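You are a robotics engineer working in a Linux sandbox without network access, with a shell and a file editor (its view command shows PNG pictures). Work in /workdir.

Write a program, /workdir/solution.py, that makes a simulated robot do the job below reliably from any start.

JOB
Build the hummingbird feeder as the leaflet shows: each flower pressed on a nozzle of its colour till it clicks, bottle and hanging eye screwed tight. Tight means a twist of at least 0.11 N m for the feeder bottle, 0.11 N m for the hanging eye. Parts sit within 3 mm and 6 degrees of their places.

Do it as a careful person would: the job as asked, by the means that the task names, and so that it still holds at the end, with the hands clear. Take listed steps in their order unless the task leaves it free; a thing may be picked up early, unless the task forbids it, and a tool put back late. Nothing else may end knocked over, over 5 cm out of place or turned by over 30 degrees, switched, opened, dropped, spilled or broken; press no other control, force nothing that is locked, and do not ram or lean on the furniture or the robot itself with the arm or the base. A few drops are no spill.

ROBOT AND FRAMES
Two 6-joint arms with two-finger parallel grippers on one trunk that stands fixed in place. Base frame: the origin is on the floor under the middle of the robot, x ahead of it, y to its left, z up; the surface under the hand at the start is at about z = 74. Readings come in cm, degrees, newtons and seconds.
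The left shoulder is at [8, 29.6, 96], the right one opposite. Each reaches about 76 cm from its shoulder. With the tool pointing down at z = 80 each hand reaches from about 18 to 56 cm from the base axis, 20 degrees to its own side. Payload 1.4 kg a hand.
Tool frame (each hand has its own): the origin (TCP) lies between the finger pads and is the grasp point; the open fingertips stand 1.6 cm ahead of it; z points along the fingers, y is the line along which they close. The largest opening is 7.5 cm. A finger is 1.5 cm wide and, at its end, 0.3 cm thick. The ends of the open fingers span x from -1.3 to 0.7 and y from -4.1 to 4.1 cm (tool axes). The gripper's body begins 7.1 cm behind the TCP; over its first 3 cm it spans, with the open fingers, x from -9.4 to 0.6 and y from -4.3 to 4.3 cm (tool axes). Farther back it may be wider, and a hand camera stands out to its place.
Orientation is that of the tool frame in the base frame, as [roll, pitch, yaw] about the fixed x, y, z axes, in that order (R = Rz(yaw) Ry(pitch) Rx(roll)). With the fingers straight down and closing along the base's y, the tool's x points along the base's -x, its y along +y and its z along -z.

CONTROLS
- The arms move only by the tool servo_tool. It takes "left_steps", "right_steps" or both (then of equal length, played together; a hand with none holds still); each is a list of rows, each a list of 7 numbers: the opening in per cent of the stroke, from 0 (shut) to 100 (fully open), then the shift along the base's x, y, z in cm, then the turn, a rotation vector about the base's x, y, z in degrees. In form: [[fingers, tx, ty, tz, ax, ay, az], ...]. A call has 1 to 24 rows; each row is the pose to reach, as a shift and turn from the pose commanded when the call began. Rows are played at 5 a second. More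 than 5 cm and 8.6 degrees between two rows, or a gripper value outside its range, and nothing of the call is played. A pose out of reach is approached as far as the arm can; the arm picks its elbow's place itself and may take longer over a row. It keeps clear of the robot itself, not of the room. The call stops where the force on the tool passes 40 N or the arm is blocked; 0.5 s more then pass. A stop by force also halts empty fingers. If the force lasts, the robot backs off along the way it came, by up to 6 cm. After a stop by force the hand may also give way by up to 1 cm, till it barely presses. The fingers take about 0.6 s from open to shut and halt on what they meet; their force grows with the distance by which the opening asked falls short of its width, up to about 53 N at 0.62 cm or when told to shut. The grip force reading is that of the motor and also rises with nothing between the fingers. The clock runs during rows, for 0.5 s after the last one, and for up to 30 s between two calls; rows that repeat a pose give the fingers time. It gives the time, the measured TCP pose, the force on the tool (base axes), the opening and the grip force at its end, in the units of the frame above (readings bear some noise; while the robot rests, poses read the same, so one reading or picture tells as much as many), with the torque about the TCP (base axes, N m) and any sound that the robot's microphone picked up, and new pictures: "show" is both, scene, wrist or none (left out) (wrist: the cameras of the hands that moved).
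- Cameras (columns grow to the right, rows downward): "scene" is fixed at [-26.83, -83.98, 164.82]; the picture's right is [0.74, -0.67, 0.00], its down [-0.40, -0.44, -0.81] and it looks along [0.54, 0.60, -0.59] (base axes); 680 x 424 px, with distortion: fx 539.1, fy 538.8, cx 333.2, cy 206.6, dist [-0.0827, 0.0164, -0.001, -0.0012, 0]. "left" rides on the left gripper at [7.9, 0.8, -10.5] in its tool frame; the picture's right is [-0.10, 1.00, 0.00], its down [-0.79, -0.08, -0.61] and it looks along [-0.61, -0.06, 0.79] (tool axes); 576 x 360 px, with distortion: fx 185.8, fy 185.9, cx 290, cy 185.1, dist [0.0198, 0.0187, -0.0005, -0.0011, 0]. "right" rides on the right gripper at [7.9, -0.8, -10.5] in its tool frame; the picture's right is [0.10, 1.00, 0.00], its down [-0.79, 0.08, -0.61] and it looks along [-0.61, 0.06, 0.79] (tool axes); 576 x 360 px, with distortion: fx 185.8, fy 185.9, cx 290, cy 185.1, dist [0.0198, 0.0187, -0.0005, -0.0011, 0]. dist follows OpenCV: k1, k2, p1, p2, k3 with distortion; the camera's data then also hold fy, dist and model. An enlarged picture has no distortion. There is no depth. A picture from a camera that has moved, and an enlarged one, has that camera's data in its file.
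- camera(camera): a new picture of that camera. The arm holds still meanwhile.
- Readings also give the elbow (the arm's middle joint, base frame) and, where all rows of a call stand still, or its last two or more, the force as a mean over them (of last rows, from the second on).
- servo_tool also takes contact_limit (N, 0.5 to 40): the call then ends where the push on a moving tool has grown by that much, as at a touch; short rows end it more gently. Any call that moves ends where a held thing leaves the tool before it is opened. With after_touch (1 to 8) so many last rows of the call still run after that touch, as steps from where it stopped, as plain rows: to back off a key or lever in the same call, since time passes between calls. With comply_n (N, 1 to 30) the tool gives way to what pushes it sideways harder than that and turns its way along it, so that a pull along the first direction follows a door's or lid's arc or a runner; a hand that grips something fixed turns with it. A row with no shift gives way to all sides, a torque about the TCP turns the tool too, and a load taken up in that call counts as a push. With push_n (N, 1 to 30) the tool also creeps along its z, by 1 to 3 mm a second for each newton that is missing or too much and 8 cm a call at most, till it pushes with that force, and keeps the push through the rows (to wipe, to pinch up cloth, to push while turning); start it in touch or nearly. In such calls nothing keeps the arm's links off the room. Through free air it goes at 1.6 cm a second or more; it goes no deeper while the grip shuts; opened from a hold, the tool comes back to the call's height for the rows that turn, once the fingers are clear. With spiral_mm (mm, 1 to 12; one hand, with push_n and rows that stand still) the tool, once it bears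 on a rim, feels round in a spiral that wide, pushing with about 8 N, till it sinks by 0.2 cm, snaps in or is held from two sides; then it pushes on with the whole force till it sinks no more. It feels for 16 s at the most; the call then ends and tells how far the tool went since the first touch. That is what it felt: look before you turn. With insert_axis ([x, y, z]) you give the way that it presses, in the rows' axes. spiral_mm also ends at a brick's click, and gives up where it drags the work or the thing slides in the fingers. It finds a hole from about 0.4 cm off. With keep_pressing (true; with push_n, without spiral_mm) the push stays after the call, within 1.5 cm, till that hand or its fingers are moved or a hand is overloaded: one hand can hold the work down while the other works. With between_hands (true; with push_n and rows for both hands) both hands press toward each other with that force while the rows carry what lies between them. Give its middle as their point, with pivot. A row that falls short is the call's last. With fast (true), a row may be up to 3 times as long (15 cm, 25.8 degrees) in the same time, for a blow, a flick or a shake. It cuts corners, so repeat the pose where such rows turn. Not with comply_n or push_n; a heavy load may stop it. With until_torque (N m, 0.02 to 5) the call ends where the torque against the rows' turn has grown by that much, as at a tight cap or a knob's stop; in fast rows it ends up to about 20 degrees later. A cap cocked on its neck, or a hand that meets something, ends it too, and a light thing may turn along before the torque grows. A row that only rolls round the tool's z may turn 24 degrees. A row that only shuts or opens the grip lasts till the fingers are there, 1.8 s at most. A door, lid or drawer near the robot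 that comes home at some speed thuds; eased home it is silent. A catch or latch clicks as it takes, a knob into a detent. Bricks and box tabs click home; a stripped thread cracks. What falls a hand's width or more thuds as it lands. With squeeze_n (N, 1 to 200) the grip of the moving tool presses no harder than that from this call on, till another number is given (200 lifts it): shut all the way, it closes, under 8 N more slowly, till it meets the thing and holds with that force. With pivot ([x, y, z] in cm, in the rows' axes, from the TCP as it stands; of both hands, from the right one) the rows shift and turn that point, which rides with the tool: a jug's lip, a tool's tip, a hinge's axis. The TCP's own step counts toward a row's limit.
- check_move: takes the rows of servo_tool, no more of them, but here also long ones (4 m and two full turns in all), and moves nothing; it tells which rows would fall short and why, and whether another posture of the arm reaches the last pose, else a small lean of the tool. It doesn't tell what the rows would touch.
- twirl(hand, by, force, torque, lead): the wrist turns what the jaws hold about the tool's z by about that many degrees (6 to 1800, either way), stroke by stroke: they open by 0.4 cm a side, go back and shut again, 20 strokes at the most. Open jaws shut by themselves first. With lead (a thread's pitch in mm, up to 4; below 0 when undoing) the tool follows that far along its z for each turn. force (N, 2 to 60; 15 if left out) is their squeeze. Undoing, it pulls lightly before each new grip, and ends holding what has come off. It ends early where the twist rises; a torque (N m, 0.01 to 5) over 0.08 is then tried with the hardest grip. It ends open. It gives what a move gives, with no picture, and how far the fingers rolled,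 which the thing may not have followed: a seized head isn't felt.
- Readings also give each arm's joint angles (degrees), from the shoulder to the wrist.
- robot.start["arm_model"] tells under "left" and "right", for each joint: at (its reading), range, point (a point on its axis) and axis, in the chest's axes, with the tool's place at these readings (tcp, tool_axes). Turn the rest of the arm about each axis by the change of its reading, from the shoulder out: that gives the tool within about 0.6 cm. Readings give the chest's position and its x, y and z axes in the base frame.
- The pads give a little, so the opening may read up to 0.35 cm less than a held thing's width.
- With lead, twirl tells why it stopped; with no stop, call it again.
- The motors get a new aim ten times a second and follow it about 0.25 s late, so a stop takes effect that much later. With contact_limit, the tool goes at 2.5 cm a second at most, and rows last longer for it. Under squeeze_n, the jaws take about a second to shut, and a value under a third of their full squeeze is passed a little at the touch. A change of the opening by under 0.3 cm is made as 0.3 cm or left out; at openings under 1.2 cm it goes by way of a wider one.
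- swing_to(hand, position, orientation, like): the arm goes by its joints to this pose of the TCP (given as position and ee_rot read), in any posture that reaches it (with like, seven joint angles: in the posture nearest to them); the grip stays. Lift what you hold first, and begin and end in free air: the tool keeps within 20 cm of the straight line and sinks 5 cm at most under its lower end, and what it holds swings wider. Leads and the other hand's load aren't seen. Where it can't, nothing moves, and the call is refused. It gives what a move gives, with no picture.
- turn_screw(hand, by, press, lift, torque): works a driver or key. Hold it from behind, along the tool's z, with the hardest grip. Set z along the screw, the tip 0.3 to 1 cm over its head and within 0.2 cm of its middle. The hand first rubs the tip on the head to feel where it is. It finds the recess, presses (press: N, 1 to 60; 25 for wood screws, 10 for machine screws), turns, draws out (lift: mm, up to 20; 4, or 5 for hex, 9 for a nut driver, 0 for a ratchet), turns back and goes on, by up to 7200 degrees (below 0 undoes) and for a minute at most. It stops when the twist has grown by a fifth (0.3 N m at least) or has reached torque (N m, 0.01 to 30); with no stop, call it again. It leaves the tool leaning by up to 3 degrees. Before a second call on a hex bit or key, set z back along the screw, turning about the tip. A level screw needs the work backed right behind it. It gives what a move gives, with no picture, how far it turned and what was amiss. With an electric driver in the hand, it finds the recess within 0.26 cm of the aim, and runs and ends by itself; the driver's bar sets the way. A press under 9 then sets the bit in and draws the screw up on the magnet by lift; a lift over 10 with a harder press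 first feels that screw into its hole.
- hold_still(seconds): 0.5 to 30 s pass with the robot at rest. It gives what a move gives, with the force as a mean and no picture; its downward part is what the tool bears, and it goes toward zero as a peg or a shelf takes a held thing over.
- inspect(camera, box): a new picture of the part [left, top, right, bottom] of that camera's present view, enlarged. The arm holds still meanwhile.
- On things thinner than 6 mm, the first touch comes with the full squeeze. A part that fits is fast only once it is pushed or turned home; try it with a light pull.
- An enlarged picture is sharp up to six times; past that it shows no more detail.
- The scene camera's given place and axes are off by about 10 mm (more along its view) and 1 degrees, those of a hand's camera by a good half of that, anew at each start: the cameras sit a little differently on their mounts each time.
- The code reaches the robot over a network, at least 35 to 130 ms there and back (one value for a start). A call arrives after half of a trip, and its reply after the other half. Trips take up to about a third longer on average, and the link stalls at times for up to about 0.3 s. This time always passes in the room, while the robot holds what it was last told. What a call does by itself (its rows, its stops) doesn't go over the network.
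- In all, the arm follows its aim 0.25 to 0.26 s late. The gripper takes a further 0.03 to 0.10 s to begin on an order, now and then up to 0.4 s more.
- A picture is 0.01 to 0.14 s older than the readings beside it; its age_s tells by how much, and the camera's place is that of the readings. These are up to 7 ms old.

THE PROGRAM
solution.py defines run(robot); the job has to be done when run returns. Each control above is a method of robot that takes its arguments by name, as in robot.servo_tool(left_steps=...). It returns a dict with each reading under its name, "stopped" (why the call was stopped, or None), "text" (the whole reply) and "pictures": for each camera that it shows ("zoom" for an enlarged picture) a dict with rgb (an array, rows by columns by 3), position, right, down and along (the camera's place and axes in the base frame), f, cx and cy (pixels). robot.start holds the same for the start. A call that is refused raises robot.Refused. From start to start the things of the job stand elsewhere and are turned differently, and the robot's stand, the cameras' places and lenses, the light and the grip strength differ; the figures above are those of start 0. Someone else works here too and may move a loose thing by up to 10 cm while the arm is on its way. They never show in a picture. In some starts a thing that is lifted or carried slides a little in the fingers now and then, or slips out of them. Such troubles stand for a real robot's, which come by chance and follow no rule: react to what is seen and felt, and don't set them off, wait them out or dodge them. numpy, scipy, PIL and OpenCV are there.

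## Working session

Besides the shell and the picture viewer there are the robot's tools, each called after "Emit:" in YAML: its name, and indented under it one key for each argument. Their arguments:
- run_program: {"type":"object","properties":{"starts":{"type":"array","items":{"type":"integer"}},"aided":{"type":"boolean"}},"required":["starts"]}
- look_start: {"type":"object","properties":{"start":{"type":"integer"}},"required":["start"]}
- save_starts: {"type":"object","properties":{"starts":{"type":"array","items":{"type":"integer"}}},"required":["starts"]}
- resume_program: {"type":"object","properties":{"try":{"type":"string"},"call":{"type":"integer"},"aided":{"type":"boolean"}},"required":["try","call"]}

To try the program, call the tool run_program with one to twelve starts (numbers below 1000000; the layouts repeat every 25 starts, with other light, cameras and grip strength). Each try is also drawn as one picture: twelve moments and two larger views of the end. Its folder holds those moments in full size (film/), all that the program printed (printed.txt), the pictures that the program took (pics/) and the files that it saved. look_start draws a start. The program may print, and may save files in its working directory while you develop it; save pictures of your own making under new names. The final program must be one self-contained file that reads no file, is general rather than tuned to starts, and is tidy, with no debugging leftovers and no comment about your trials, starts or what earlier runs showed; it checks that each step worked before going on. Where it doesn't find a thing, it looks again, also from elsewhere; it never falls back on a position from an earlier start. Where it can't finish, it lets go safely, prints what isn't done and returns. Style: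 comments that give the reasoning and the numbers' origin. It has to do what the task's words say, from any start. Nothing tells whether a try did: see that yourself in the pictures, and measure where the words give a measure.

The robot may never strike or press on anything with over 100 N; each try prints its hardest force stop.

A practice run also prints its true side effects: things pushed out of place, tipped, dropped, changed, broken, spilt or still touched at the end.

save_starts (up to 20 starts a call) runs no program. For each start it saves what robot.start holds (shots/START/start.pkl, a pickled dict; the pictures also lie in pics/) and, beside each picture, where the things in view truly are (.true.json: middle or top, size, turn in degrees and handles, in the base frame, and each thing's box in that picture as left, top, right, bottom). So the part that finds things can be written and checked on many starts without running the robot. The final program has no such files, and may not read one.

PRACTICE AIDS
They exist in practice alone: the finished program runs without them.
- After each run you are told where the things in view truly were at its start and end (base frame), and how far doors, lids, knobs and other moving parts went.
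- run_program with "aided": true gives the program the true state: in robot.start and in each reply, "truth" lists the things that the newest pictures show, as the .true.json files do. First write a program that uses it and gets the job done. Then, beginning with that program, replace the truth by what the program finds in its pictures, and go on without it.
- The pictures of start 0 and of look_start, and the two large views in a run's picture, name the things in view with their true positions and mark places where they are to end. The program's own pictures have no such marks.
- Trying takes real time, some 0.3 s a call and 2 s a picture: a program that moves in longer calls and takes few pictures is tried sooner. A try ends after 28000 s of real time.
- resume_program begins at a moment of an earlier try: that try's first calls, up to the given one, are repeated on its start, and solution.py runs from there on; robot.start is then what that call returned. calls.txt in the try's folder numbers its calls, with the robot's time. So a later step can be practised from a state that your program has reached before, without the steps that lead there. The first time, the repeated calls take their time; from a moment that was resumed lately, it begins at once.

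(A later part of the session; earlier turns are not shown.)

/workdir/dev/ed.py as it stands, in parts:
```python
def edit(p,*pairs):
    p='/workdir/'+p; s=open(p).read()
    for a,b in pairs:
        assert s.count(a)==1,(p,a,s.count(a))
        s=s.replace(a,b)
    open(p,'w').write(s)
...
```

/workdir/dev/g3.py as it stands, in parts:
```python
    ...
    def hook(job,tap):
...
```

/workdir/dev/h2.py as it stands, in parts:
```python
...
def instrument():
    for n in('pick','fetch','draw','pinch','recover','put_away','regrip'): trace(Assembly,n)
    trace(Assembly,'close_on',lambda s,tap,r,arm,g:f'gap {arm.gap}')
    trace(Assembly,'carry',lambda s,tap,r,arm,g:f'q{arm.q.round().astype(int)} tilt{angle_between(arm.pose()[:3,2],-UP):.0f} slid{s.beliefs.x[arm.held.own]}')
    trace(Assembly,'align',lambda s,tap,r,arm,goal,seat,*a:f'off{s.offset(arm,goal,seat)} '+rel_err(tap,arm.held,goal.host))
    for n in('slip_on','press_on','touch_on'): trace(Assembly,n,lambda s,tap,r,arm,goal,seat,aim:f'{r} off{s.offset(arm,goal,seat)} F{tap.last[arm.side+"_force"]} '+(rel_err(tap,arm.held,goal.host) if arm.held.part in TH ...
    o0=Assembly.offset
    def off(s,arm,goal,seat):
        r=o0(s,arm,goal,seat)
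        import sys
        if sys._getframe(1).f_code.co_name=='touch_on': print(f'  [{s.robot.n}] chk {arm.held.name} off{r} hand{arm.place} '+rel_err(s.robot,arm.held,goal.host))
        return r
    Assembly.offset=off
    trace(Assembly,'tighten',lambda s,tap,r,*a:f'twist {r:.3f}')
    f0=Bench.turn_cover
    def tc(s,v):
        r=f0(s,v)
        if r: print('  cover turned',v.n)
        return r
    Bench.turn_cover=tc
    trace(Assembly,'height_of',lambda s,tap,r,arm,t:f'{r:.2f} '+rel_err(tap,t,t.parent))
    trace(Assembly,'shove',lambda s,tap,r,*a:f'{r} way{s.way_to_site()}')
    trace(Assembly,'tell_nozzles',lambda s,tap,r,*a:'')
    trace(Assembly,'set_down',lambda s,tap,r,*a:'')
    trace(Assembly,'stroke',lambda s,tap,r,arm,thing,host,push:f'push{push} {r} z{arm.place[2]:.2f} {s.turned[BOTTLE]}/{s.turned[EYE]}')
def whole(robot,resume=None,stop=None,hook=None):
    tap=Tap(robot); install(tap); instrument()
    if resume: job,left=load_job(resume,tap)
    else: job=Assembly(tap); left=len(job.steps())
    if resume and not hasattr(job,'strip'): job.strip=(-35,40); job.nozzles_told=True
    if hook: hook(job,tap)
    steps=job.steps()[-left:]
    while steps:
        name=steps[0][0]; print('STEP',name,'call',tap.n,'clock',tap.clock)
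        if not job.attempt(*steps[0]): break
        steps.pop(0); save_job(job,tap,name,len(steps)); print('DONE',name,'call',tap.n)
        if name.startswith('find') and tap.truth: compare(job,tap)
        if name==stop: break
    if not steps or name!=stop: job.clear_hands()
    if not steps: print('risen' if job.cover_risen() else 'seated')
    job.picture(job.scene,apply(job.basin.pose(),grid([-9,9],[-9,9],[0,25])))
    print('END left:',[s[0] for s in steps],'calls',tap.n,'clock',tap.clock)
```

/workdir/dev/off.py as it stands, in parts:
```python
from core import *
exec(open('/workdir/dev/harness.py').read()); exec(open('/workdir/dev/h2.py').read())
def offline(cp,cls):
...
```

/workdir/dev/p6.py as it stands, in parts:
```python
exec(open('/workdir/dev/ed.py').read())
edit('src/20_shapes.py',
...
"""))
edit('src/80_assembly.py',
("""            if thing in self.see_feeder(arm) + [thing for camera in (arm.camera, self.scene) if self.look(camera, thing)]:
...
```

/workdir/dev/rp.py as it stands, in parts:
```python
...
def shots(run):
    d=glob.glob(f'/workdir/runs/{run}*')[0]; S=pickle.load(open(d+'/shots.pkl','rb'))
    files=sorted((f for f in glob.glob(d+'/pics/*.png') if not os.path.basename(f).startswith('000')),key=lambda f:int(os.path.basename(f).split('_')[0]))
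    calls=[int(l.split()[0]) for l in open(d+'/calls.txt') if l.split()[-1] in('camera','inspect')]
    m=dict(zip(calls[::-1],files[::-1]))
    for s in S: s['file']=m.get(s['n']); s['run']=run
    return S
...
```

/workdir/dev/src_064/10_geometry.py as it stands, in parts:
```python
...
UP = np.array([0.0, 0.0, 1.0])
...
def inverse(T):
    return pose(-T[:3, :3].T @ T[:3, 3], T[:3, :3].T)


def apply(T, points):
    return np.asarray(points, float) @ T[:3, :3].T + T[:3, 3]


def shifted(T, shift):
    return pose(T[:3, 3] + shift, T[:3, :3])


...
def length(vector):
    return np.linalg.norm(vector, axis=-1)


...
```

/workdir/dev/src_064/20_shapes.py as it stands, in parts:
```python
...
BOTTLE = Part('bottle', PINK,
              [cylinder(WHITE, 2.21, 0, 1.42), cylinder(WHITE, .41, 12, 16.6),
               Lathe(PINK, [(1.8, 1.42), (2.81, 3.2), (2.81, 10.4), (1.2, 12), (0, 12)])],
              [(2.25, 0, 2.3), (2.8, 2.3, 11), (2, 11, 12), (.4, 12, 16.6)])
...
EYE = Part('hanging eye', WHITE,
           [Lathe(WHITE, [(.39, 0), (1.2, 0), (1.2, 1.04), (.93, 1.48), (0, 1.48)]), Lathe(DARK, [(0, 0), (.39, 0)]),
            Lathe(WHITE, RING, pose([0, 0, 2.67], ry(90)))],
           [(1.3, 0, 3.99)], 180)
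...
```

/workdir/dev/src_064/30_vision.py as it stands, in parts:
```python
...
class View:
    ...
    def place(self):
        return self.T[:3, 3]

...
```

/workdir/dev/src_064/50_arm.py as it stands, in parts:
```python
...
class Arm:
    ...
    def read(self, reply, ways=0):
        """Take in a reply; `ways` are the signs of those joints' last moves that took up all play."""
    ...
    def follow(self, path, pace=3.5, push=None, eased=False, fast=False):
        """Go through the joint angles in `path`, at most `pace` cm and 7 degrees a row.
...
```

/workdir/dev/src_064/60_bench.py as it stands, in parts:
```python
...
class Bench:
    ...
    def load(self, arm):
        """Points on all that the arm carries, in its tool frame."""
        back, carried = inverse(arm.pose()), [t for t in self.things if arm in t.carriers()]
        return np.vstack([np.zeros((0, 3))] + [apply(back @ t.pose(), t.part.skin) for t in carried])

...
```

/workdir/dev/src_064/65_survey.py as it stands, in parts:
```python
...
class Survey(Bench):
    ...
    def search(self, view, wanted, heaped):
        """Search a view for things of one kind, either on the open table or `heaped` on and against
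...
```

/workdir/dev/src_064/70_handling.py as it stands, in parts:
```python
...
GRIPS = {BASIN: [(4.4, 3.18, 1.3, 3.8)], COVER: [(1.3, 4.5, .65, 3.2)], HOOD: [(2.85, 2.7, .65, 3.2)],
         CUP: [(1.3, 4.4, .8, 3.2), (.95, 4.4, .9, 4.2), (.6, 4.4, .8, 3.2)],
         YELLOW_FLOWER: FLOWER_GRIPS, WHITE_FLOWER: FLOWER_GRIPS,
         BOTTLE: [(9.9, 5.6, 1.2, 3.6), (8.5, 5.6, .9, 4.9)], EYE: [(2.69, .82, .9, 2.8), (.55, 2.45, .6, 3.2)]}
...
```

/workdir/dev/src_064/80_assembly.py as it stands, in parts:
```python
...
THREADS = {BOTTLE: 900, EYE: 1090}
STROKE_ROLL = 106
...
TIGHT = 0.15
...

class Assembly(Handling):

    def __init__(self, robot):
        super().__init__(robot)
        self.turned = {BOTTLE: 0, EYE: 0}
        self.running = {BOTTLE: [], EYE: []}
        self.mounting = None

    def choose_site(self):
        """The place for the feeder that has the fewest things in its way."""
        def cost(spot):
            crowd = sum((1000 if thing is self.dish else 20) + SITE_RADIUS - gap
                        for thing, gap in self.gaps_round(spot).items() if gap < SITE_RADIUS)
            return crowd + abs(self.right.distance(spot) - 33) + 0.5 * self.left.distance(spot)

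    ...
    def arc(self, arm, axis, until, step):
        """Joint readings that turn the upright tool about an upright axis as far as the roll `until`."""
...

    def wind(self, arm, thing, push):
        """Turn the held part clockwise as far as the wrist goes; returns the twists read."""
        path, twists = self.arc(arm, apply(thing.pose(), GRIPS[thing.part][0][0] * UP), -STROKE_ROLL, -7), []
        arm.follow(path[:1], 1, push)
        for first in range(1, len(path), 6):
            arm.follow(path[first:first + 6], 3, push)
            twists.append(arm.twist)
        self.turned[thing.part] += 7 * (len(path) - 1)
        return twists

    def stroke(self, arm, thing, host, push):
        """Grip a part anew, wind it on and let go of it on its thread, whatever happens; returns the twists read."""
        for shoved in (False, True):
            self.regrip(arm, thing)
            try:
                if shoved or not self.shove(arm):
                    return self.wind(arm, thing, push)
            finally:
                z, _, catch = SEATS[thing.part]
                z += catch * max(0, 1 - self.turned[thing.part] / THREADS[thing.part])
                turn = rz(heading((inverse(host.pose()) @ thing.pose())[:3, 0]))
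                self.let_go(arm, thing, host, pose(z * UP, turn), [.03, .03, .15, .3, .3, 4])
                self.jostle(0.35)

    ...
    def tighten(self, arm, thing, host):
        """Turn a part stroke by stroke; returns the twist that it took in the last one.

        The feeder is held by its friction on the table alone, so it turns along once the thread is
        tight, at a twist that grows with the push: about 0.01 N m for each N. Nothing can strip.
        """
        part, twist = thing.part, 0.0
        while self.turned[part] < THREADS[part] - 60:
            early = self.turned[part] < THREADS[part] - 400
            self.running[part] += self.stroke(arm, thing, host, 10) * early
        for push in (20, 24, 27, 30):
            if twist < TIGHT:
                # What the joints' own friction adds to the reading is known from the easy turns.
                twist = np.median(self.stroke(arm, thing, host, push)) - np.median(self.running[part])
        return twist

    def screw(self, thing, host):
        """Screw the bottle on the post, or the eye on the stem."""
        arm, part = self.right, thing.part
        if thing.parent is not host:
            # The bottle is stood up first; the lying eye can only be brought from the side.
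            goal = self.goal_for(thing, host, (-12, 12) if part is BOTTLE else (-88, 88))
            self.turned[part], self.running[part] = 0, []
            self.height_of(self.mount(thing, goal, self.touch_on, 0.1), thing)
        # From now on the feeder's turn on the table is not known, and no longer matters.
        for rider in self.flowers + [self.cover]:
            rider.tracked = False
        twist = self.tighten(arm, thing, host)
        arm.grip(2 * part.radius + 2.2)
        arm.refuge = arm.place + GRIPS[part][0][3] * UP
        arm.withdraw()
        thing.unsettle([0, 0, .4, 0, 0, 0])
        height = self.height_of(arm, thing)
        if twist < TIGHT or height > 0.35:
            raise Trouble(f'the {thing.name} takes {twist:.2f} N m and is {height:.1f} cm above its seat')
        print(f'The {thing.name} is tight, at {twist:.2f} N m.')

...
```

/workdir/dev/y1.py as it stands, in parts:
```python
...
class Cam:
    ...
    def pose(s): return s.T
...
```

```bash
cd /workdir; python3 - <<'E'
exec(open('/workdir/dev/ed.py').read())
edit('src/80_assembly.py',
("""class Assembly(Handling):

    def __init__(self, robot):
        super().__init__(robot)
        self.turned = {BOTTLE: 0, EYE: 0}
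        self.running = {BOTTLE: [], EYE: []}
""",
"""class Thread:
    \"\"\"How far a screwed part is turned, the twists read on the way, and how hard to bear down on it.

    The feeder is held by its friction on the table alone, so it turns along once the thread is
    tight, at a twist that grows with the push: about 0.01 N m for each N. Nothing can strip, but
    a feeder that is ground round under load may jerk. So the end comes in short steps, and the
    turning ends as soon as two of three readings show the twist.
    \"\"\"

    def __init__(self, part):
        self.left, self.easy, self.hard = THREADS[part], [], []

    @property
    def ending(self):
        return self.left < 60

    @property
    def push(self):
        return np.clip(13 + len(self.hard), 22, 30) if self.ending else 10

    @property
    def twist(self):
        # What the joints' own friction adds to the reading is known from the easy turns.
        return np.median(self.hard[-3:]) - np.median(self.easy) if len(self.hard) > 2 else 0.0

    def note(self, turn, twist):
        (self.hard if self.ending else self.easy).append(twist)
        self.left -= turn


class Assembly(Handling):

    def __init__(self, robot):
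        super().__init__(robot)
        self.threads = {part: Thread(part) for part in THREADS}
"""),
("""    def wind(self, arm, thing, push):
        \"\"\"Turn the held part clockwise as far as the wrist goes; returns the twists read.\"\"\"
        path, twists = self.arc(arm, apply(thing.pose(), GRIPS[thing.part][0][0] * UP), -STROKE_ROLL, -7), []
        arm.follow(path[:1], 1, push)
        for first in range(1, len(path), 6):
            arm.follow(path[first:first + 6], 3, push)
            twists.append(arm.twist)
        self.turned[thing.part] += 7 * (len(path) - 1)
        return twists

    def stroke(self, arm, thing, host, push):
        \"\"\"Grip a part anew, wind it on and let go of it on its thread, whatever happens; returns the twists read.\"\"\"
""",
"""    def wind(self, arm, thing, thread):
        \"\"\"Turn the held part clockwise, until it is tight or the wrist is at its end.\"\"\"
        first, *path = self.arc(arm, apply(thing.pose(), GRIPS[thing.part][0][0] * UP), -STROKE_ROLL, -7)
        arm.follow([first], 1, thread.push)
        while path and thread.twist < TIGHT:
            count = 2 if thread.left < 85 else 6
            steps, path = path[:count], path[count:]
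            arm.follow(steps, 1.5, thread.push)
            thread.note(7 * len(steps), arm.twist)

    def stroke(self, arm, thing, host, thread):
        \"\"\"Grip a part anew, wind it on and let go of it on its thread, whatever happens.\"\"\"
"""),
("return self.wind(arm, thing, push)","return self.wind(arm, thing, thread)"),
("z += catch * max(0, 1 - self.turned[thing.part] / THREADS[thing.part])","z += catch * max(0, thread.left / THREADS[thing.part])"),
("""        \"\"\"Turn a part stroke by stroke; returns the twist that it took in the last one.

        The feeder is held by its friction on the table alone, so it turns along once the thread is
        tight, at a twist that grows with the push: about 0.01 N m for each N. Nothing can strip.
        \"\"\"
        part, twist = thing.part, 0.0
        while self.turned[part] < THREADS[part] - 60:
            early = self.turned[part] < THREADS[part] - 400
            self.running[part] += self.stroke(arm, thing, host, 10) * early
        for push in (20, 24, 27, 30):
            if twist < TIGHT:
                # What the joints' own friction adds to the reading is known from the easy turns.
                twist = np.median(self.stroke(arm, thing, host, push)) - np.median(self.running[part])
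        return twist
""",
"""        \"\"\"Turn a part stroke by stroke, at most a turn and a half beyond its thread; returns the twist that it took.\"\"\"
        thread = self.threads[thing.part]
        thread.hard.clear()
        while thread.twist < TIGHT and len(thread.hard) < 43:
            self.stroke(arm, thing, host, thread)
        return thread.twist
"""),
("            self.turned[part], self.running[part] = 0, []\n","            self.threads[part] = Thread(part)\n"))
s=open('dev/h2.py').read()
s=s.replace("""lambda s,tap,r,arm,thing,host,push:f'push{push} {r} z{arm.place[2]:.2f} {s.turned[BOTTLE]}/{s.turned[EYE]}')""","""lambda s,tap,r,arm,thing,host,t:f'left{t.left} easy{np.median(t.easy):.2f} {t.easy[-2:]} hard{t.hard} z{arm.place[2]:.2f}')""")
s=s.replace("    if hook: hook(job,tap)","    if not hasattr(job,'threads'): job.threads={p:Thread(p) for p in THREADS}\n    if hook: hook(job,tap)")
open('dev/h2.py','w').write(s)
E
dev/mk f1.py; awk 'length>120' src/*.py
cat > dev/y5.py <<'E'
__name__='x'
exec(open('/workdir/dev/y1.py').read())
import re
data=[]
for d in sorted(glob.glob('/workdir/runs/06[23]_*')+glob.glob('/workdir/runs/05[89]_*')):
    run=d.split('/')[-1]
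    L=open(d+'/log.txt').read().split('STEP hanging')[1].split('touch_on')[0].split('\n')
    al=[l for l in L if ' align ' in l][-1]; n=int(re.search(r'\[(\d+)\]',al).group(1))
    err=np.array(re.search(r'err\[(.*?)\]',al).group(1).split(),float)
    if int(al.split('tilt')[-1])>2 or length(err)>.5: continue
    calls={int(l.split()[0]):l.split()[-1] for l in open(d+'/calls.txt')}
    S=[s for s in pickle.load(open(d+'/shots.pkl','rb')) if s['name']=='hanging eye' and s['cam']!='scene' and s['n']<=n]
    last=S[-1]; s=[s for s in S if calls[s['n']]=='inspect'][-1]
    rel=inverse(last['C'])@shifted(last['T'],-err); T=s['C']@rel
    data.append((run,s,T))
    print(run[:3],run[-3:],'dist %.2f'%length(apply(rel,EYE.middle)),'%.2f'%length(apply(inverse(s['C'])@s['T'],EYE.middle)),end='; ')
pickle.dump(data,open('/workdir/dev/eye.pkl','wb'))
E
python3 dev/y5.py; python3 - <<'E'
import json,glob
f=glob.glob('/workdir/shots/*/pics/*scene*.true.json')[0]
print([t for t in json.load(open(f)) if 'eye' in str(t)] if isinstance(json.load(open(f)),list) else str(json.load(open(f)))[:300])
E
```

```text
058 500 dist 11.94 12.21; 058 501 dist 14.57 14.74; 058 502 dist 14.14 14.32; 058 503 dist 13.37 13.52; 058 504 dist 13.08 13.21; 058 505 dist 14.56 14.63; 058 506 dist 14.05 14.22; 058 507 dist 13.08 13.23; 058 508 dist 11.96 12.09; 058 509 dist 15.28 15.20; 058 510 dist 13.13 13.43; 058 511 dist 11.61 11.81; 059 512 dist 13.17 13.30; 059 513 dist 12.50 12.62; 059 514 dist 13.97 14.21; 059 515 dist 11.64 11.90; 059 516 dist 12.69 13.03; 059 517 dist 12.48 12.68; 059 518 dist 11.44 11.65; 059 519 dist 12.05 12.33; 059 520 dist 14.18 14.23; 059 521 dist 11.80 12.05; 059 523 dist 13.92 13.99; 062 512 dist 13.13 13.30; 062 514 dist 13.74 14.01; 062 519 dist 11.90 12.16; 062 522 dist 12.39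 12.64; 062 537 dist 14.46 14.69; 063 536 dist 12.31 12.47; 063 537 dist 14.27 14.51; 063 539 dist 14.76 14.94; 063 540 dist 13.45 13.69; 063 541 dist 11.50 11.72; 063 542 dist 11.95 12.05; 063 543 dist 12.46 12.66; 063 545 dist 14.69 14.97; 063 546 dist 12.33 12.51; 063 548 dist 13.22 13.27; {'time_s': 0.0, 'things': [{'name': 'feeder basin', 'centre': [61.8, -6.8, 76.7], 'size': [17.3, 17.3, 5.4], 'yaw': 103.0, 'tilt': 0, 'foot_top_z': [74.0, 79.4], 'box': [357, 218, 438, 276]}, {'name': 'feeder cover', 'centre': [25.2, 13.7, 74.9], 'size': [12.9, 12.9, 1.8], 'yaw': 97.0, 'tilt': 0, 'f
```

```bash
cd /workdir; ls; ls dev | head -100; wc -l src/*.py; diff -r src dev/src_064 | head -150
```

```text
dev
pics
runs
shots
solution.py
src
start0
a1.py
a2.py
a3.py
a4.py
a5.py
a6.py
a7.py
a8.py
a9.py
al
b1.py
b2.py
b3.py
b4.py
cal.pkl
cand.pkl
canda.pkl
candb.pkl
core.py
d2.py
d3.py
dims.py
e1.py
e2.py
e3.py
e4.py
e5.py
ed.py
eye.pkl
f1.py
fc1.py
fc2.py
fc3.py
final
final_050.py
final_064.py
fm
g1.py
g2.py
g3.py
h2.py
harness.py
k0.py
kfit.py
kin.py
l1.py
l2.py
l3.py
lay.py
lg
lib0.py
m1.py
m2.py
m3.py
mk
mont.py
mounts.pkl
n1.py
n2.py
n3.py
n4.py
n5.py
n6.py
off.py
off2.py
ov
p1.py
p2.py
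p3.py
p4.py
p5.py
p6.py
plot.py
pm
pp
ps
q1.py
q2.py
q3.py
r38.py
rec.py
rg
rp.py
s1.py
s10.py
s11.py
s2.py
s3.py
s4.py
s5.py
s6.py
s7.py
s8.py
s9.py
sh.py
shapes0.py
sm
src_030
src_038
src_047
    12 src/00_head.py
   180 src/10_geometry.py
   212 src/20_shapes.py
   211 src/30_vision.py
    86 src/35_search.py
   135 src/40_beliefs.py
   247 src/50_arm.py
   271 src/60_bench.py
   128 src/65_survey.py
   461 src/70_handling.py
   487 src/80_assembly.py
  2430 total
diff -r src/80_assembly.py dev/src_064/80_assembly.py
23,52d22
< class Thread:
<     """How far a screwed part is turned, the twists read on the way, and how hard to bear down on it.
< 
<     The feeder is held by its friction on the table alone, so it turns along once the thread is
<     tight, at a twist that grows with the push: about 0.01 N m for each N. Nothing can strip, but
<     a feeder that is ground round under load may jerk. So the end comes in short steps, and the
<     turning ends as soon as two of three readings show the twist.
<     """
< 
<     def __init__(self, part):
<         self.left, self.easy, self.hard = THREADS[part], [], []
< 
<     @property
<     def ending(self):
<         return self.left < 60
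< 
<     @property
<     def push(self):
<         return np.clip(13 + len(self.hard), 22, 30) if self.ending else 10
< 
<     @property
<     def twist(self):
<         # What the joints' own friction adds to the reading is known from the easy turns.
<         return np.median(self.hard[-3:]) - np.median(self.easy) if len(self.hard) > 2 else 0.0
< 
<     def note(self, turn, twist):
<         (self.hard if self.ending else self.easy).append(twist)
<         self.left -= turn
< 
< 
57c27,28
<         self.threads = {part: Thread(part) for part in THREADS}
---
>         self.turned = {BOTTLE: 0, EYE: 0}
>         self.running = {BOTTLE: [], EYE: []}
296,304c267,275
<     def wind(self, arm, thing, thread):
<         """Turn the held part clockwise, until it is tight or the wrist is at its end."""
<         first, *path = self.arc(arm, apply(thing.pose(), GRIPS[thing.part][0][0] * UP), -STROKE_ROLL, -7)
<         arm.follow([first], 1, thread.push)
<         while path and thread.twist < TIGHT:
<             count = 2 if thread.left < 85 else 6
<             steps, path = path[:count], path[count:]
<             arm.follow(steps, 1.5, thread.push)
<             thread.note(7 * len(steps), arm.twist)
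---
>     def wind(self, arm, thing, push):
>         """Turn the held part clockwise as far as the wrist goes; returns the twists read."""
>         path, twists = self.arc(arm, apply(thing.pose(), GRIPS[thing.part][0][0] * UP), -STROKE_ROLL, -7), []
>         arm.follow(path[:1], 1, push)
>         for first in range(1, len(path), 6):
>             arm.follow(path[first:first + 6], 3, push)
>             twists.append(arm.twist)
>         self.turned[thing.part] += 7 * (len(path) - 1)
>         return twists
306,307c277,278
<     def stroke(self, arm, thing, host, thread):
<         """Grip a part anew, wind it on and let go of it on its thread, whatever happens."""
---
>     def stroke(self, arm, thing, host, push):
>         """Grip a part anew, wind it on and let go of it on its thread, whatever happens; returns the twists read."""
312c283
<                     return self.wind(arm, thing, thread)
---
>                     return self.wind(arm, thing, push)
315c286
<                 z += catch * max(0, thread.left / THREADS[thing.part])
---
>                 z += catch * max(0, 1 - self.turned[thing.part] / THREADS[thing.part])
352,357c323,336
<         """Turn a part stroke by stroke, at most a turn and a half beyond its thread; returns the twist that it took."""
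<         thread = self.threads[thing.part]
<         thread.hard.clear()
<         while thread.twist < TIGHT and len(thread.hard) < 43:
<             self.stroke(arm, thing, host, thread)
<         return thread.twist
---
>         """Turn a part stroke by stroke; returns the twist that it took in the last one.
> 
>         The feeder is held by its friction on the table alone, so it turns along once the thread is
>         tight, at a twist that grows with the push: about 0.01 N m for each N. Nothing can strip.
>         """
>         part, twist = thing.part, 0.0
>         while self.turned[part] < THREADS[part] - 60:
>             early = self.turned[part] < THREADS[part] - 400
>             self.running[part] += self.stroke(arm, thing, host, 10) * early
>         for push in (20, 24, 27, 30):
>             if twist < TIGHT:
>                 # What the joints' own friction adds to the reading is known from the easy turns.
>                 twist = np.median(self.stroke(arm, thing, host, push)) - np.median(self.running[part])
>         return twist
365c344
<             self.threads[part] = Thread(part)
---
>             self.turned[part], self.running[part] = 0, []
```

```bash
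cd /workdir; cat src/00_head.py src/20_shapes.py; cat dev/y1.py; cat dev/y4.py
```

```text
"""Build the hummingbird feeder as its leaflet shows.

The order is: basin, cover, three yellow and three white flowers, bottle, rain hood, ant cup and
hanging eye. The arms are soft, and their readings and the cameras' places are off by more than
the parts' fits allow. So the parts' outlines are fitted to the pictures, and one Kalman filter
learns from these fits both where the parts are and what is wrong with arms and cameras.

Every step is checked: a flower by its click, a stacked part by the height at which it is seen,
a screwed part by that height and by the twist that it takes. After a failure the hands let go,
all parts are found anew and the step is tried in another way.
"""



# ------------------------------------------------------------------ shapes

GROUND, RED, YELLOW, WHITE, GREEN, DARK_GREEN, PINK, ORANGE, BROWN, DARK, UNKNOWN = range(11)
# How each colour differs from the grey table in the three channels of View.tints.
TINT = np.array([[0, 0, 0], [.5, .25, 0], [.1, .42, .1], [.01, .02, .19], [-.24, .02, -.08],
                 [-.32, .02, -.3], [.06, .02, .13], [.38, .35, 0], [.15, .17, -.04], [0, 0, -.15], [0, 0, 0]])


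class Lathe:
    """A solid of revolution, given by its (radius, height) profile."""

    def __init__(self, colour, profile, T=np.eye(4)):
        self.colour, self.profile, self.T, self.back = colour, np.array(profile, float), T, inverse(T)
        r, z = self.profile.T
        self.middle = apply(T, [0, 0, (z.min() + z.max()) / 2])
        self.radius = np.hypot(r.max(), np.ptp(z) / 2) + 0.01

    def cast(self, origin, rays):
        """The distance along each ray to the surface (infinite where it misses), and the normal there."""
        o, d = apply(self.back, origin), rays @ self.T[:3, :3]
        (r0, z0), (dr, dz) = self.profile[:-1].T, np.diff(self.profile, axis=0).T
        flat = np.abs(dz) < 1e-6
        slope = dr / np.where(flat, 1, dz)
        e, g = r0 + slope * (o[2] - z0), slope * d[:, 2:]
        dd, od, oo = (d[:, :2] ** 2).sum(1)[:, None], (d[:, :2] @ o[:2])[:, None], o[:2] @ o[:2]
        a, b, c = dd - g * g, od - e * g, oo - e * e
        best = np.full(a.shape, np.inf)
        with np.errstate(all='ignore'):
            root = np.sqrt(b * b - a * c)
            for t in ((-b - root) / a, (-b + root) / a):
                t = np.where(flat, (z0 - o[2]) / d[:, 2:], t)
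                share = np.where(flat, (np.sqrt(oo + t * (2 * od + t * dd)) - r0) / dr, (o[2] + t * d[:, 2:] - z0) / dz)
                best = np.where((share >= 0) & (share <= 1) & (t > 0), np.minimum(best, t), best)
        t, face = best.min(1), best.argmin(1)
        out = unit((o + np.minimum(t, 1e3)[:, None] * d) * [1, 1, 0])
        normals = unit(out * dz[face, None] - UP * dr[face, None])
        return t, (normals * -np.sign((normals * d).sum(1, keepdims=True))) @ self.T[:3, :3].T

    def contours(self, origin, spacing):
        """Points and directions of all lines that may show as edges from `origin`."""
        o, points, directions = apply(self.back, origin), [], []
        for r, z in np.unique(self.profile[self.profile[:, 0] > 0.01].round(6), axis=0):
            ring = circle(r, z, int(np.clip(2 * np.pi * r / spacing, 12, 110)))
            points.append(ring)
            directions.append(np.cross(UP, ring) / r)
        for (r0, z0), (r1, z1) in zip(self.profile, self.profile[1:]):
            if abs(z1 - z0) < 0.15:
                continue
            cosine = (r0 + (r1 - r0) / (z1 - z0) * (o[2] - z0)) / max(length(o[:2]), 1e-6)
            for sign in (1, -1) if abs(cosine) < 1 else ():
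                out = rz(heading(o) + sign * np.degrees(np.arccos(cosine)))[:, 0]
                line = along(out * r0 + UP * z0, out * r1 + UP * z1, spacing)
                points.append(line[0])
                directions.append(line[1])
        return apply(self.T, np.vstack(points)), np.vstack(directions) @ self.T[:3, :3].T


class Block:
    """A convex solid, given by its corners."""

    def __init__(self, colour, corners):
        self.colour, self.corners = colour, np.array(corners, float)
        hull = ConvexHull(self.corners)
        self.planes = hull.equations
        self.edges = {tuple(sorted(np.delete(face, k))) for i, face in enumerate(hull.simplices) for k in range(3)
                      if self.planes[i, :3] @ self.planes[hull.neighbors[i, k], :3] < 0.9999}
        self.middle = self.corners.mean(0)
        self.radius = length(self.corners - self.middle).max()

    def cast(self, origin, rays):
        rate = rays @ self.planes[:, :3].T + 1e-12
        t = -(self.planes[:, :3] @ origin + self.planes[:, 3]) / rate
        entries = np.where(rate < 0, t, -np.inf)
        enter, leave = entries.max(1), np.where(rate > 0, t, np.inf).min(1)
        return np.where((enter < leave) & (enter > 0), enter, np.inf), self.planes[entries.argmax(1), :3]

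    def contours(self, origin, spacing):
        lines = [along(*self.corners[list(edge)], spacing) for edge in sorted(self.edges)]
        return [np.vstack(part) for part in zip(*lines)]


def along(a, b, spacing):
    """Evenly spaced points between a and b, each with the line's direction."""
    count = int(np.clip(length(b - a) / spacing, 1, 25))
    return a + ((np.arange(count) + 0.5) / count)[:, None] * (b - a), np.tile(unit(b - a), (count, 1))


def cast(bodies, origin, rays):
    """Distance, colour and tint of what each ray meets first among (solids, pose) bodies."""
    distance, colour, facing = np.full(len(rays), np.inf), np.full(len(rays), GROUND), np.ones(len(rays))
    for solids, T in bodies:
        o, d = apply(inverse(T), origin), rays @ T[:3, :3]
        for solid in solids:
            v = solid.middle - o
            near = np.flatnonzero(v @ v - np.maximum(d @ v, 0) ** 2 < solid.radius ** 2)
            if len(near):
                t, normals = solid.cast(o, d[near])
                nearer = t < distance[near]
                hit = near[nearer]
                distance[hit], colour[hit], facing[hit] = t[nearer], solid.colour, normals[nearer] @ T[2, :3]
    # Most light comes from above: an upright face gets about 60 % of what a level one gets.
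    shade = np.where(np.isin(colour, (GROUND, DARK, PINK, GREEN, DARK_GREEN)), 0, np.clip(facing, 0, 1) - 1)
    return distance, colour, TINT[colour] + np.outer(shade, [0, 0, 0.14])


def cylinder(colour, r, z0, z1, T=np.eye(4)):
    return Lathe(colour, [(0, z0), (r, z0), (r, z1), (0, z1)], T)


def rod(a, b, r):
    return cylinder(UNKNOWN, r, -r / 2, length(b - a) + r / 2, pose(a, turn_onto(UP, b - a)))


class Part:
    """One kind of part: what it looks like and what room it takes.

    Its frame has z along its axis and the origin in the middle of its foot as it sits in the
    feeder. `bulk` lists (radius, bottom, top) of cylinders that enclose it, and `period` is the
    turn about its axis after which it looks the same (0 for a round part).
    """

    def __init__(self, name, colour, solids, bulk, period=0):
        self.name, self.colour, self.solids, self.bulk, self.period = name, colour, solids, np.array(bulk), period
        self.radius, self.height = self.bulk[:, 0].max(), self.bulk[:, 2].max()
        r, z0, z1 = self.bulk.T
        self.middle = UP * np.average((z0 + z1) / 2, weights=r * (z1 - z0))
        self.skin = np.vstack([circle(r, z, int(6 + 3 * r)) for r, z0, z1 in bulk
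                               for z in np.linspace(z0, z1, int(2 + (z1 - z0) / 2))])


def flower_part(name, colour):
    arc = np.radians(np.linspace(-86, 86, 9))
    petal = np.array([(0, 0, 1.46)] + [(.915 + .74 * np.cos(t), .74 * np.sin(t), z) for t in arc for z in (1.58, 2.03)])
    solids = [cylinder(colour, .9, 0, 1.46), cylinder(ORANGE, .355, 1.46, 1.85)]
    solids += [Block(colour, petal @ rz(72 * k).T) for k in range(5)]
    return Part(name, colour, solids, [(.9, 0, 1.46), (1.65, 1.46, 2.03)], 72)


def nozzle_place(k):
    """Where nozzle k stands on the cover; even ones are yellow, odd ones white."""
    return rz(60 * k) @ [4.795, 0, 0] + UP * .4


# The sizes of the kit's parts, measured in enlarged pictures.
PERCH = [(8.42 + .2 * np.cos(t), 1.25 + .2 * np.sin(t)) for t in np.linspace(0, 2 * np.pi, 9)]
NOZZLE = [(1.13, 0), (.39, 0), (.39, .67), (.25, .86), (0, .86)]
BASIN = Part('basin', RED,
             [Lathe(RED, [(6.33, 2.62), (5.93, 2.62), (4.5, .38), (1.6, .38), (1.6, 5.42), (0, 5.42)]),
              Lathe(RED, PERCH),
              Lathe(GROUND, [(4.8, 0), (6.32, 2.61)])],  # from outside the bowl looks as grey as the table
             [(8.65, 0, 1.45), (6.35, 0, 2.6), (1.6, 0, 5.42)])
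COVER = Part('cover', RED,
             [Lathe(RED, [(1.77, 0), (6.45, 0), (6.45, .28), (2.23, .28), (2.23, 1.72), (1.77, 1.72), (1.77, 0)]),
              *[Lathe((YELLOW, WHITE)[k % 2], NOZZLE, pose(nozzle_place(k))) for k in range(6)]],
             [(6.45, 0, .4), (2.25, 0, 1.75)], 120)
YELLOW_FLOWER, WHITE_FLOWER = flower_part('yellow flower', YELLOW), flower_part('white flower', WHITE)
BOTTLE = Part('bottle', PINK,
              [cylinder(WHITE, 2.21, 0, 1.42), cylinder(WHITE, .41, 12, 16.6),
               Lathe(PINK, [(1.8, 1.42), (2.81, 3.2), (2.81, 10.4), (1.2, 12), (0, 12)])],
              [(2.25, 0, 2.3), (2.8, 2.3, 11), (2, 11, 12), (.4, 12, 16.6)])
HOOD = Part('hood', RED, [Lathe(RED, [(0, 1.8), (6.2, 0), (6.2, .2), (1.36, 2.1), (1.36, 3.33), (0, 3.33)])],
            [(6.2, 0, .7), (4.8, 0, 1.4), (3, 0, 2), (1.35, 0, 3.36)])
CUP = Part('ant cup', GREEN,
           [Lathe(GREEN, [(0, 0), (2.23, 0), (2.23, 1.88), (1.9, 1.88)]), Lathe(GREEN, [(.78, 1.9), (.44, 1.9)]),
            Lathe(DARK_GREEN, [(1.9, 1.88), (1.9, .3), (.78, .3), (.78, 1.9)]),
            Lathe(DARK_GREEN, [(.44, 1.9), (.44, 0)])],
           [(2.23, 0, 1.95)])
RING = [(.7, -.39), (1.4, -.39), (1.4, .39), (.7, .39), (.7, -.39)]
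EYE = Part('hanging eye', WHITE,
           [Lathe(WHITE, [(.39, 0), (1.2, 0), (1.2, 1.04), (.93, 1.48), (0, 1.48)]), Lathe(DARK, [(0, 0), (.39, 0)]),
            Lathe(WHITE, RING, pose([0, 0, 2.67], ry(90)))],
           [(1.3, 0, 3.99)], 180)
# Not part of the kit: a dish with a white ball in it, to be left alone and not taken for a white part.
BALL = [(1.67 * np.sin(t), 2.3 - 1.67 * np.cos(t)) for t in np.linspace(0, np.pi, 9)]
DISH = Part('dish', BROWN,
            [Lathe(BROWN, [(1.8, 0), (3, 1.2), (3.55, 2.8), (3.3, 2.8), (2.7, 1.3), (0, .5)]), Lathe(WHITE, BALL)],
            [(3.7, 0, 4)])

# Cuts through a finger in the tool frame, as its own camera shows it: z, thickness, x of the
# back edge. The front face is flat.
FINGER_CUTS = np.array([(1.52, .27, -.7), (-.5, .62, -2.32), (-1.24, .75, -2.75), (-3.3, 1.62, -3.97), (-5.6, 3.3, -9)])
FINGER_FRONT = .46
PALM = Block(UNKNOWN, grid([-9.4, .6], [-4.6, 4.6], [-14, -7.1]))
CAMERA_PLACE = np.array([7.9, 0, -10.5])
# The plate that carries both arms, measured in the scene picture.
PLATFORM = Block(UNKNOWN, grid([-8, 17.8], [-43.5, 43.5], [82, 87.5]))


def finger_corners(cuts, gap, sign):
    return [(x, sign * (gap / 2 + y), z) for z, thick, back in cuts
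            for x, y in ((FINGER_FRONT, 0), (FINGER_FRONT, thick), (back, 0), (back, .3 * thick))]


def finger_solids(gap):
    return [Block(colour, finger_corners(FINGER_CUTS[rows], gap, sign)) for sign in (1, -1)
            for colour, rows in ((DARK, slice(0, 3)), (DARK, slice(2, 4)), (UNKNOWN, slice(3, 5)))]


def finger_points(gap):
    z = [-5.6, -4.4, -3.3, -2.2, -1.24, -.5, .2, .9, 1.52]
    cuts = np.array([np.interp(z, FINGER_CUTS[::-1, 0], column[::-1]) for column in FINGER_CUTS.T]).T
    return np.vstack([finger_corners(cuts, gap, sign) for sign in (1, -1)])


# Balls (x, y, z, radius in the tool frame) that enclose palm, wrist, camera and camera stalk.
PALM_SPOTS = grid(np.linspace(-8.3, -.5, 5), np.linspace(-3.4, 3.4, 5), [-8.3, -10.3, -12.3])
HAND_BALLS = np.array([(*spot, 1.3) for spot in PALM_SPOTS]
                      + [(-4.4, 0, z, 3.6) for z in (-14, -16.6)]
                      + [(*CAMERA_PLACE + [0, y, 0], 1.7) for y in (-.8, .8)]
                      + [(x, 0, -12, 1.2) for x in (1.5, 3.5, 5.5)])
exec(open('/workdir/dev/off2.py').read())
import sys
np.set_printoptions(precision=2,suppress=True)
names={p.name:p for p in (*PARTS.values(),YELLOW_FLOWER,WHITE_FLOWER)}
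def others_of(s):
    return [((names[a].solids if isinstance(a,str) else [Block(c,co) if k=='Block' else Lathe(c,pr,TT) for k,c,co,pr,TT in a]),T) for a,T in s['others']]
class Cam:
    def __init__(s,name,T): s.name,s.T=name,T
    def pose(s): return s.T
def setup(run,s):
    d=pic(run,s['n']); v=View(d,Cam(s['cam'],s['C'])); v.T=s['C']; o=others_of(s)
    hand=next(T for (a,T) in s['others'] if not isinstance(a,str) and length(T[:3,3]-s['T'][:3,3])<5)
    return v,o,hand
if __name__=='__main__':
  run='063_start547'
  shots=pickle.load(open(f'/workdir/runs/{run}/shots.pkl','rb'))
  for s in shots:
    if s['name']=='hanging eye' and s['n'] in(532,535,536,540) :
        v,o,H=setup(run,s); R=np.kron(np.eye(2),H[:3,:3])
        print(s['n'],round(s['quality'],2),R.T@change_between(s['expected'],s['T'],s['about']))
        doubt=s['doubt']+R@np.diag((SLIDE*2)**2)@R.T
        for label,seen in [('scan',None)]+[((a,dx),nudged(s['expected'],R@[dx,0,0,0,a,0],s['about'])) for a,dx in((-10,0),(-5,0),(0,0),(5,0),(10,0),(10,-.2),(15,-.2))]:
            f=Fit(v,EYE.solids,s['about'],s['expected'],doubt,o,seen)
            print('   ',label,round(f.quality,2),f.count,R.T@f.change)
import re,glob,pickle,numpy as np
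np.set_printoptions(precision=2,suppress=True)
rows=[]
for d in sorted(glob.glob('/workdir/runs/06[23]_*')+glob.glob('/workdir/runs/05[89]_*')):
    t=open(d+'/log.txt').read()
    if 'STEP hanging' not in t: continue
    L=t.split('STEP hanging')[1].split('touch_on')[0].split('\n')
    k=max(i for i,l in enumerate(L) if 'close_on' in l)
    al=[l for l in L if ' align ' in l][-1]; n=int(re.search(r'\[(\d+)\]',al).group(1))
    err=np.array(re.search(r'err\[(.*?)\]',al).group(1).split(),float)
    s=[s for s in pickle.load(open(d+'/shots.pkl','rb')) if s['name']=='hanging eye' and s['cam']!='scene' and s['n']<=n][-1]
    sc=[s for s in pickle.load(open(d+'/shots.pkl','rb')) if s['cam']=='scene' and s['n']<=n][-1]
    p=s['T'][:3,3]; ray=p-s['C'][:3,3]; ray/=np.linalg.norm(ray); side=s['C'][:3,0]; up=np.cross(side,ray)
    h=np.cross([0,0,1],side); h/=np.linalg.norm(h); h*=np.sign(h@s['C'][:3,2])
    v=p-sc['C'][:3,3]; v[2]=0; v/=np.linalg.norm(v)
    rows.append((int(re.search(r'slant(\S+)',L[k]).group(1)),d[-12:-9]+'_'+d[-3:],np.array([err@ray,err@side,err@up]),err@h,err@v,h[:2],ray[2],al.split()[-1]))
for r in sorted(rows,key=lambda r:r[0]): print(r[0],r[1],'ray/side/up',r[2],'fwd %.2f scene %.2f'%r[3:5],r[5],'%.2f'%r[6],r[7])
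```

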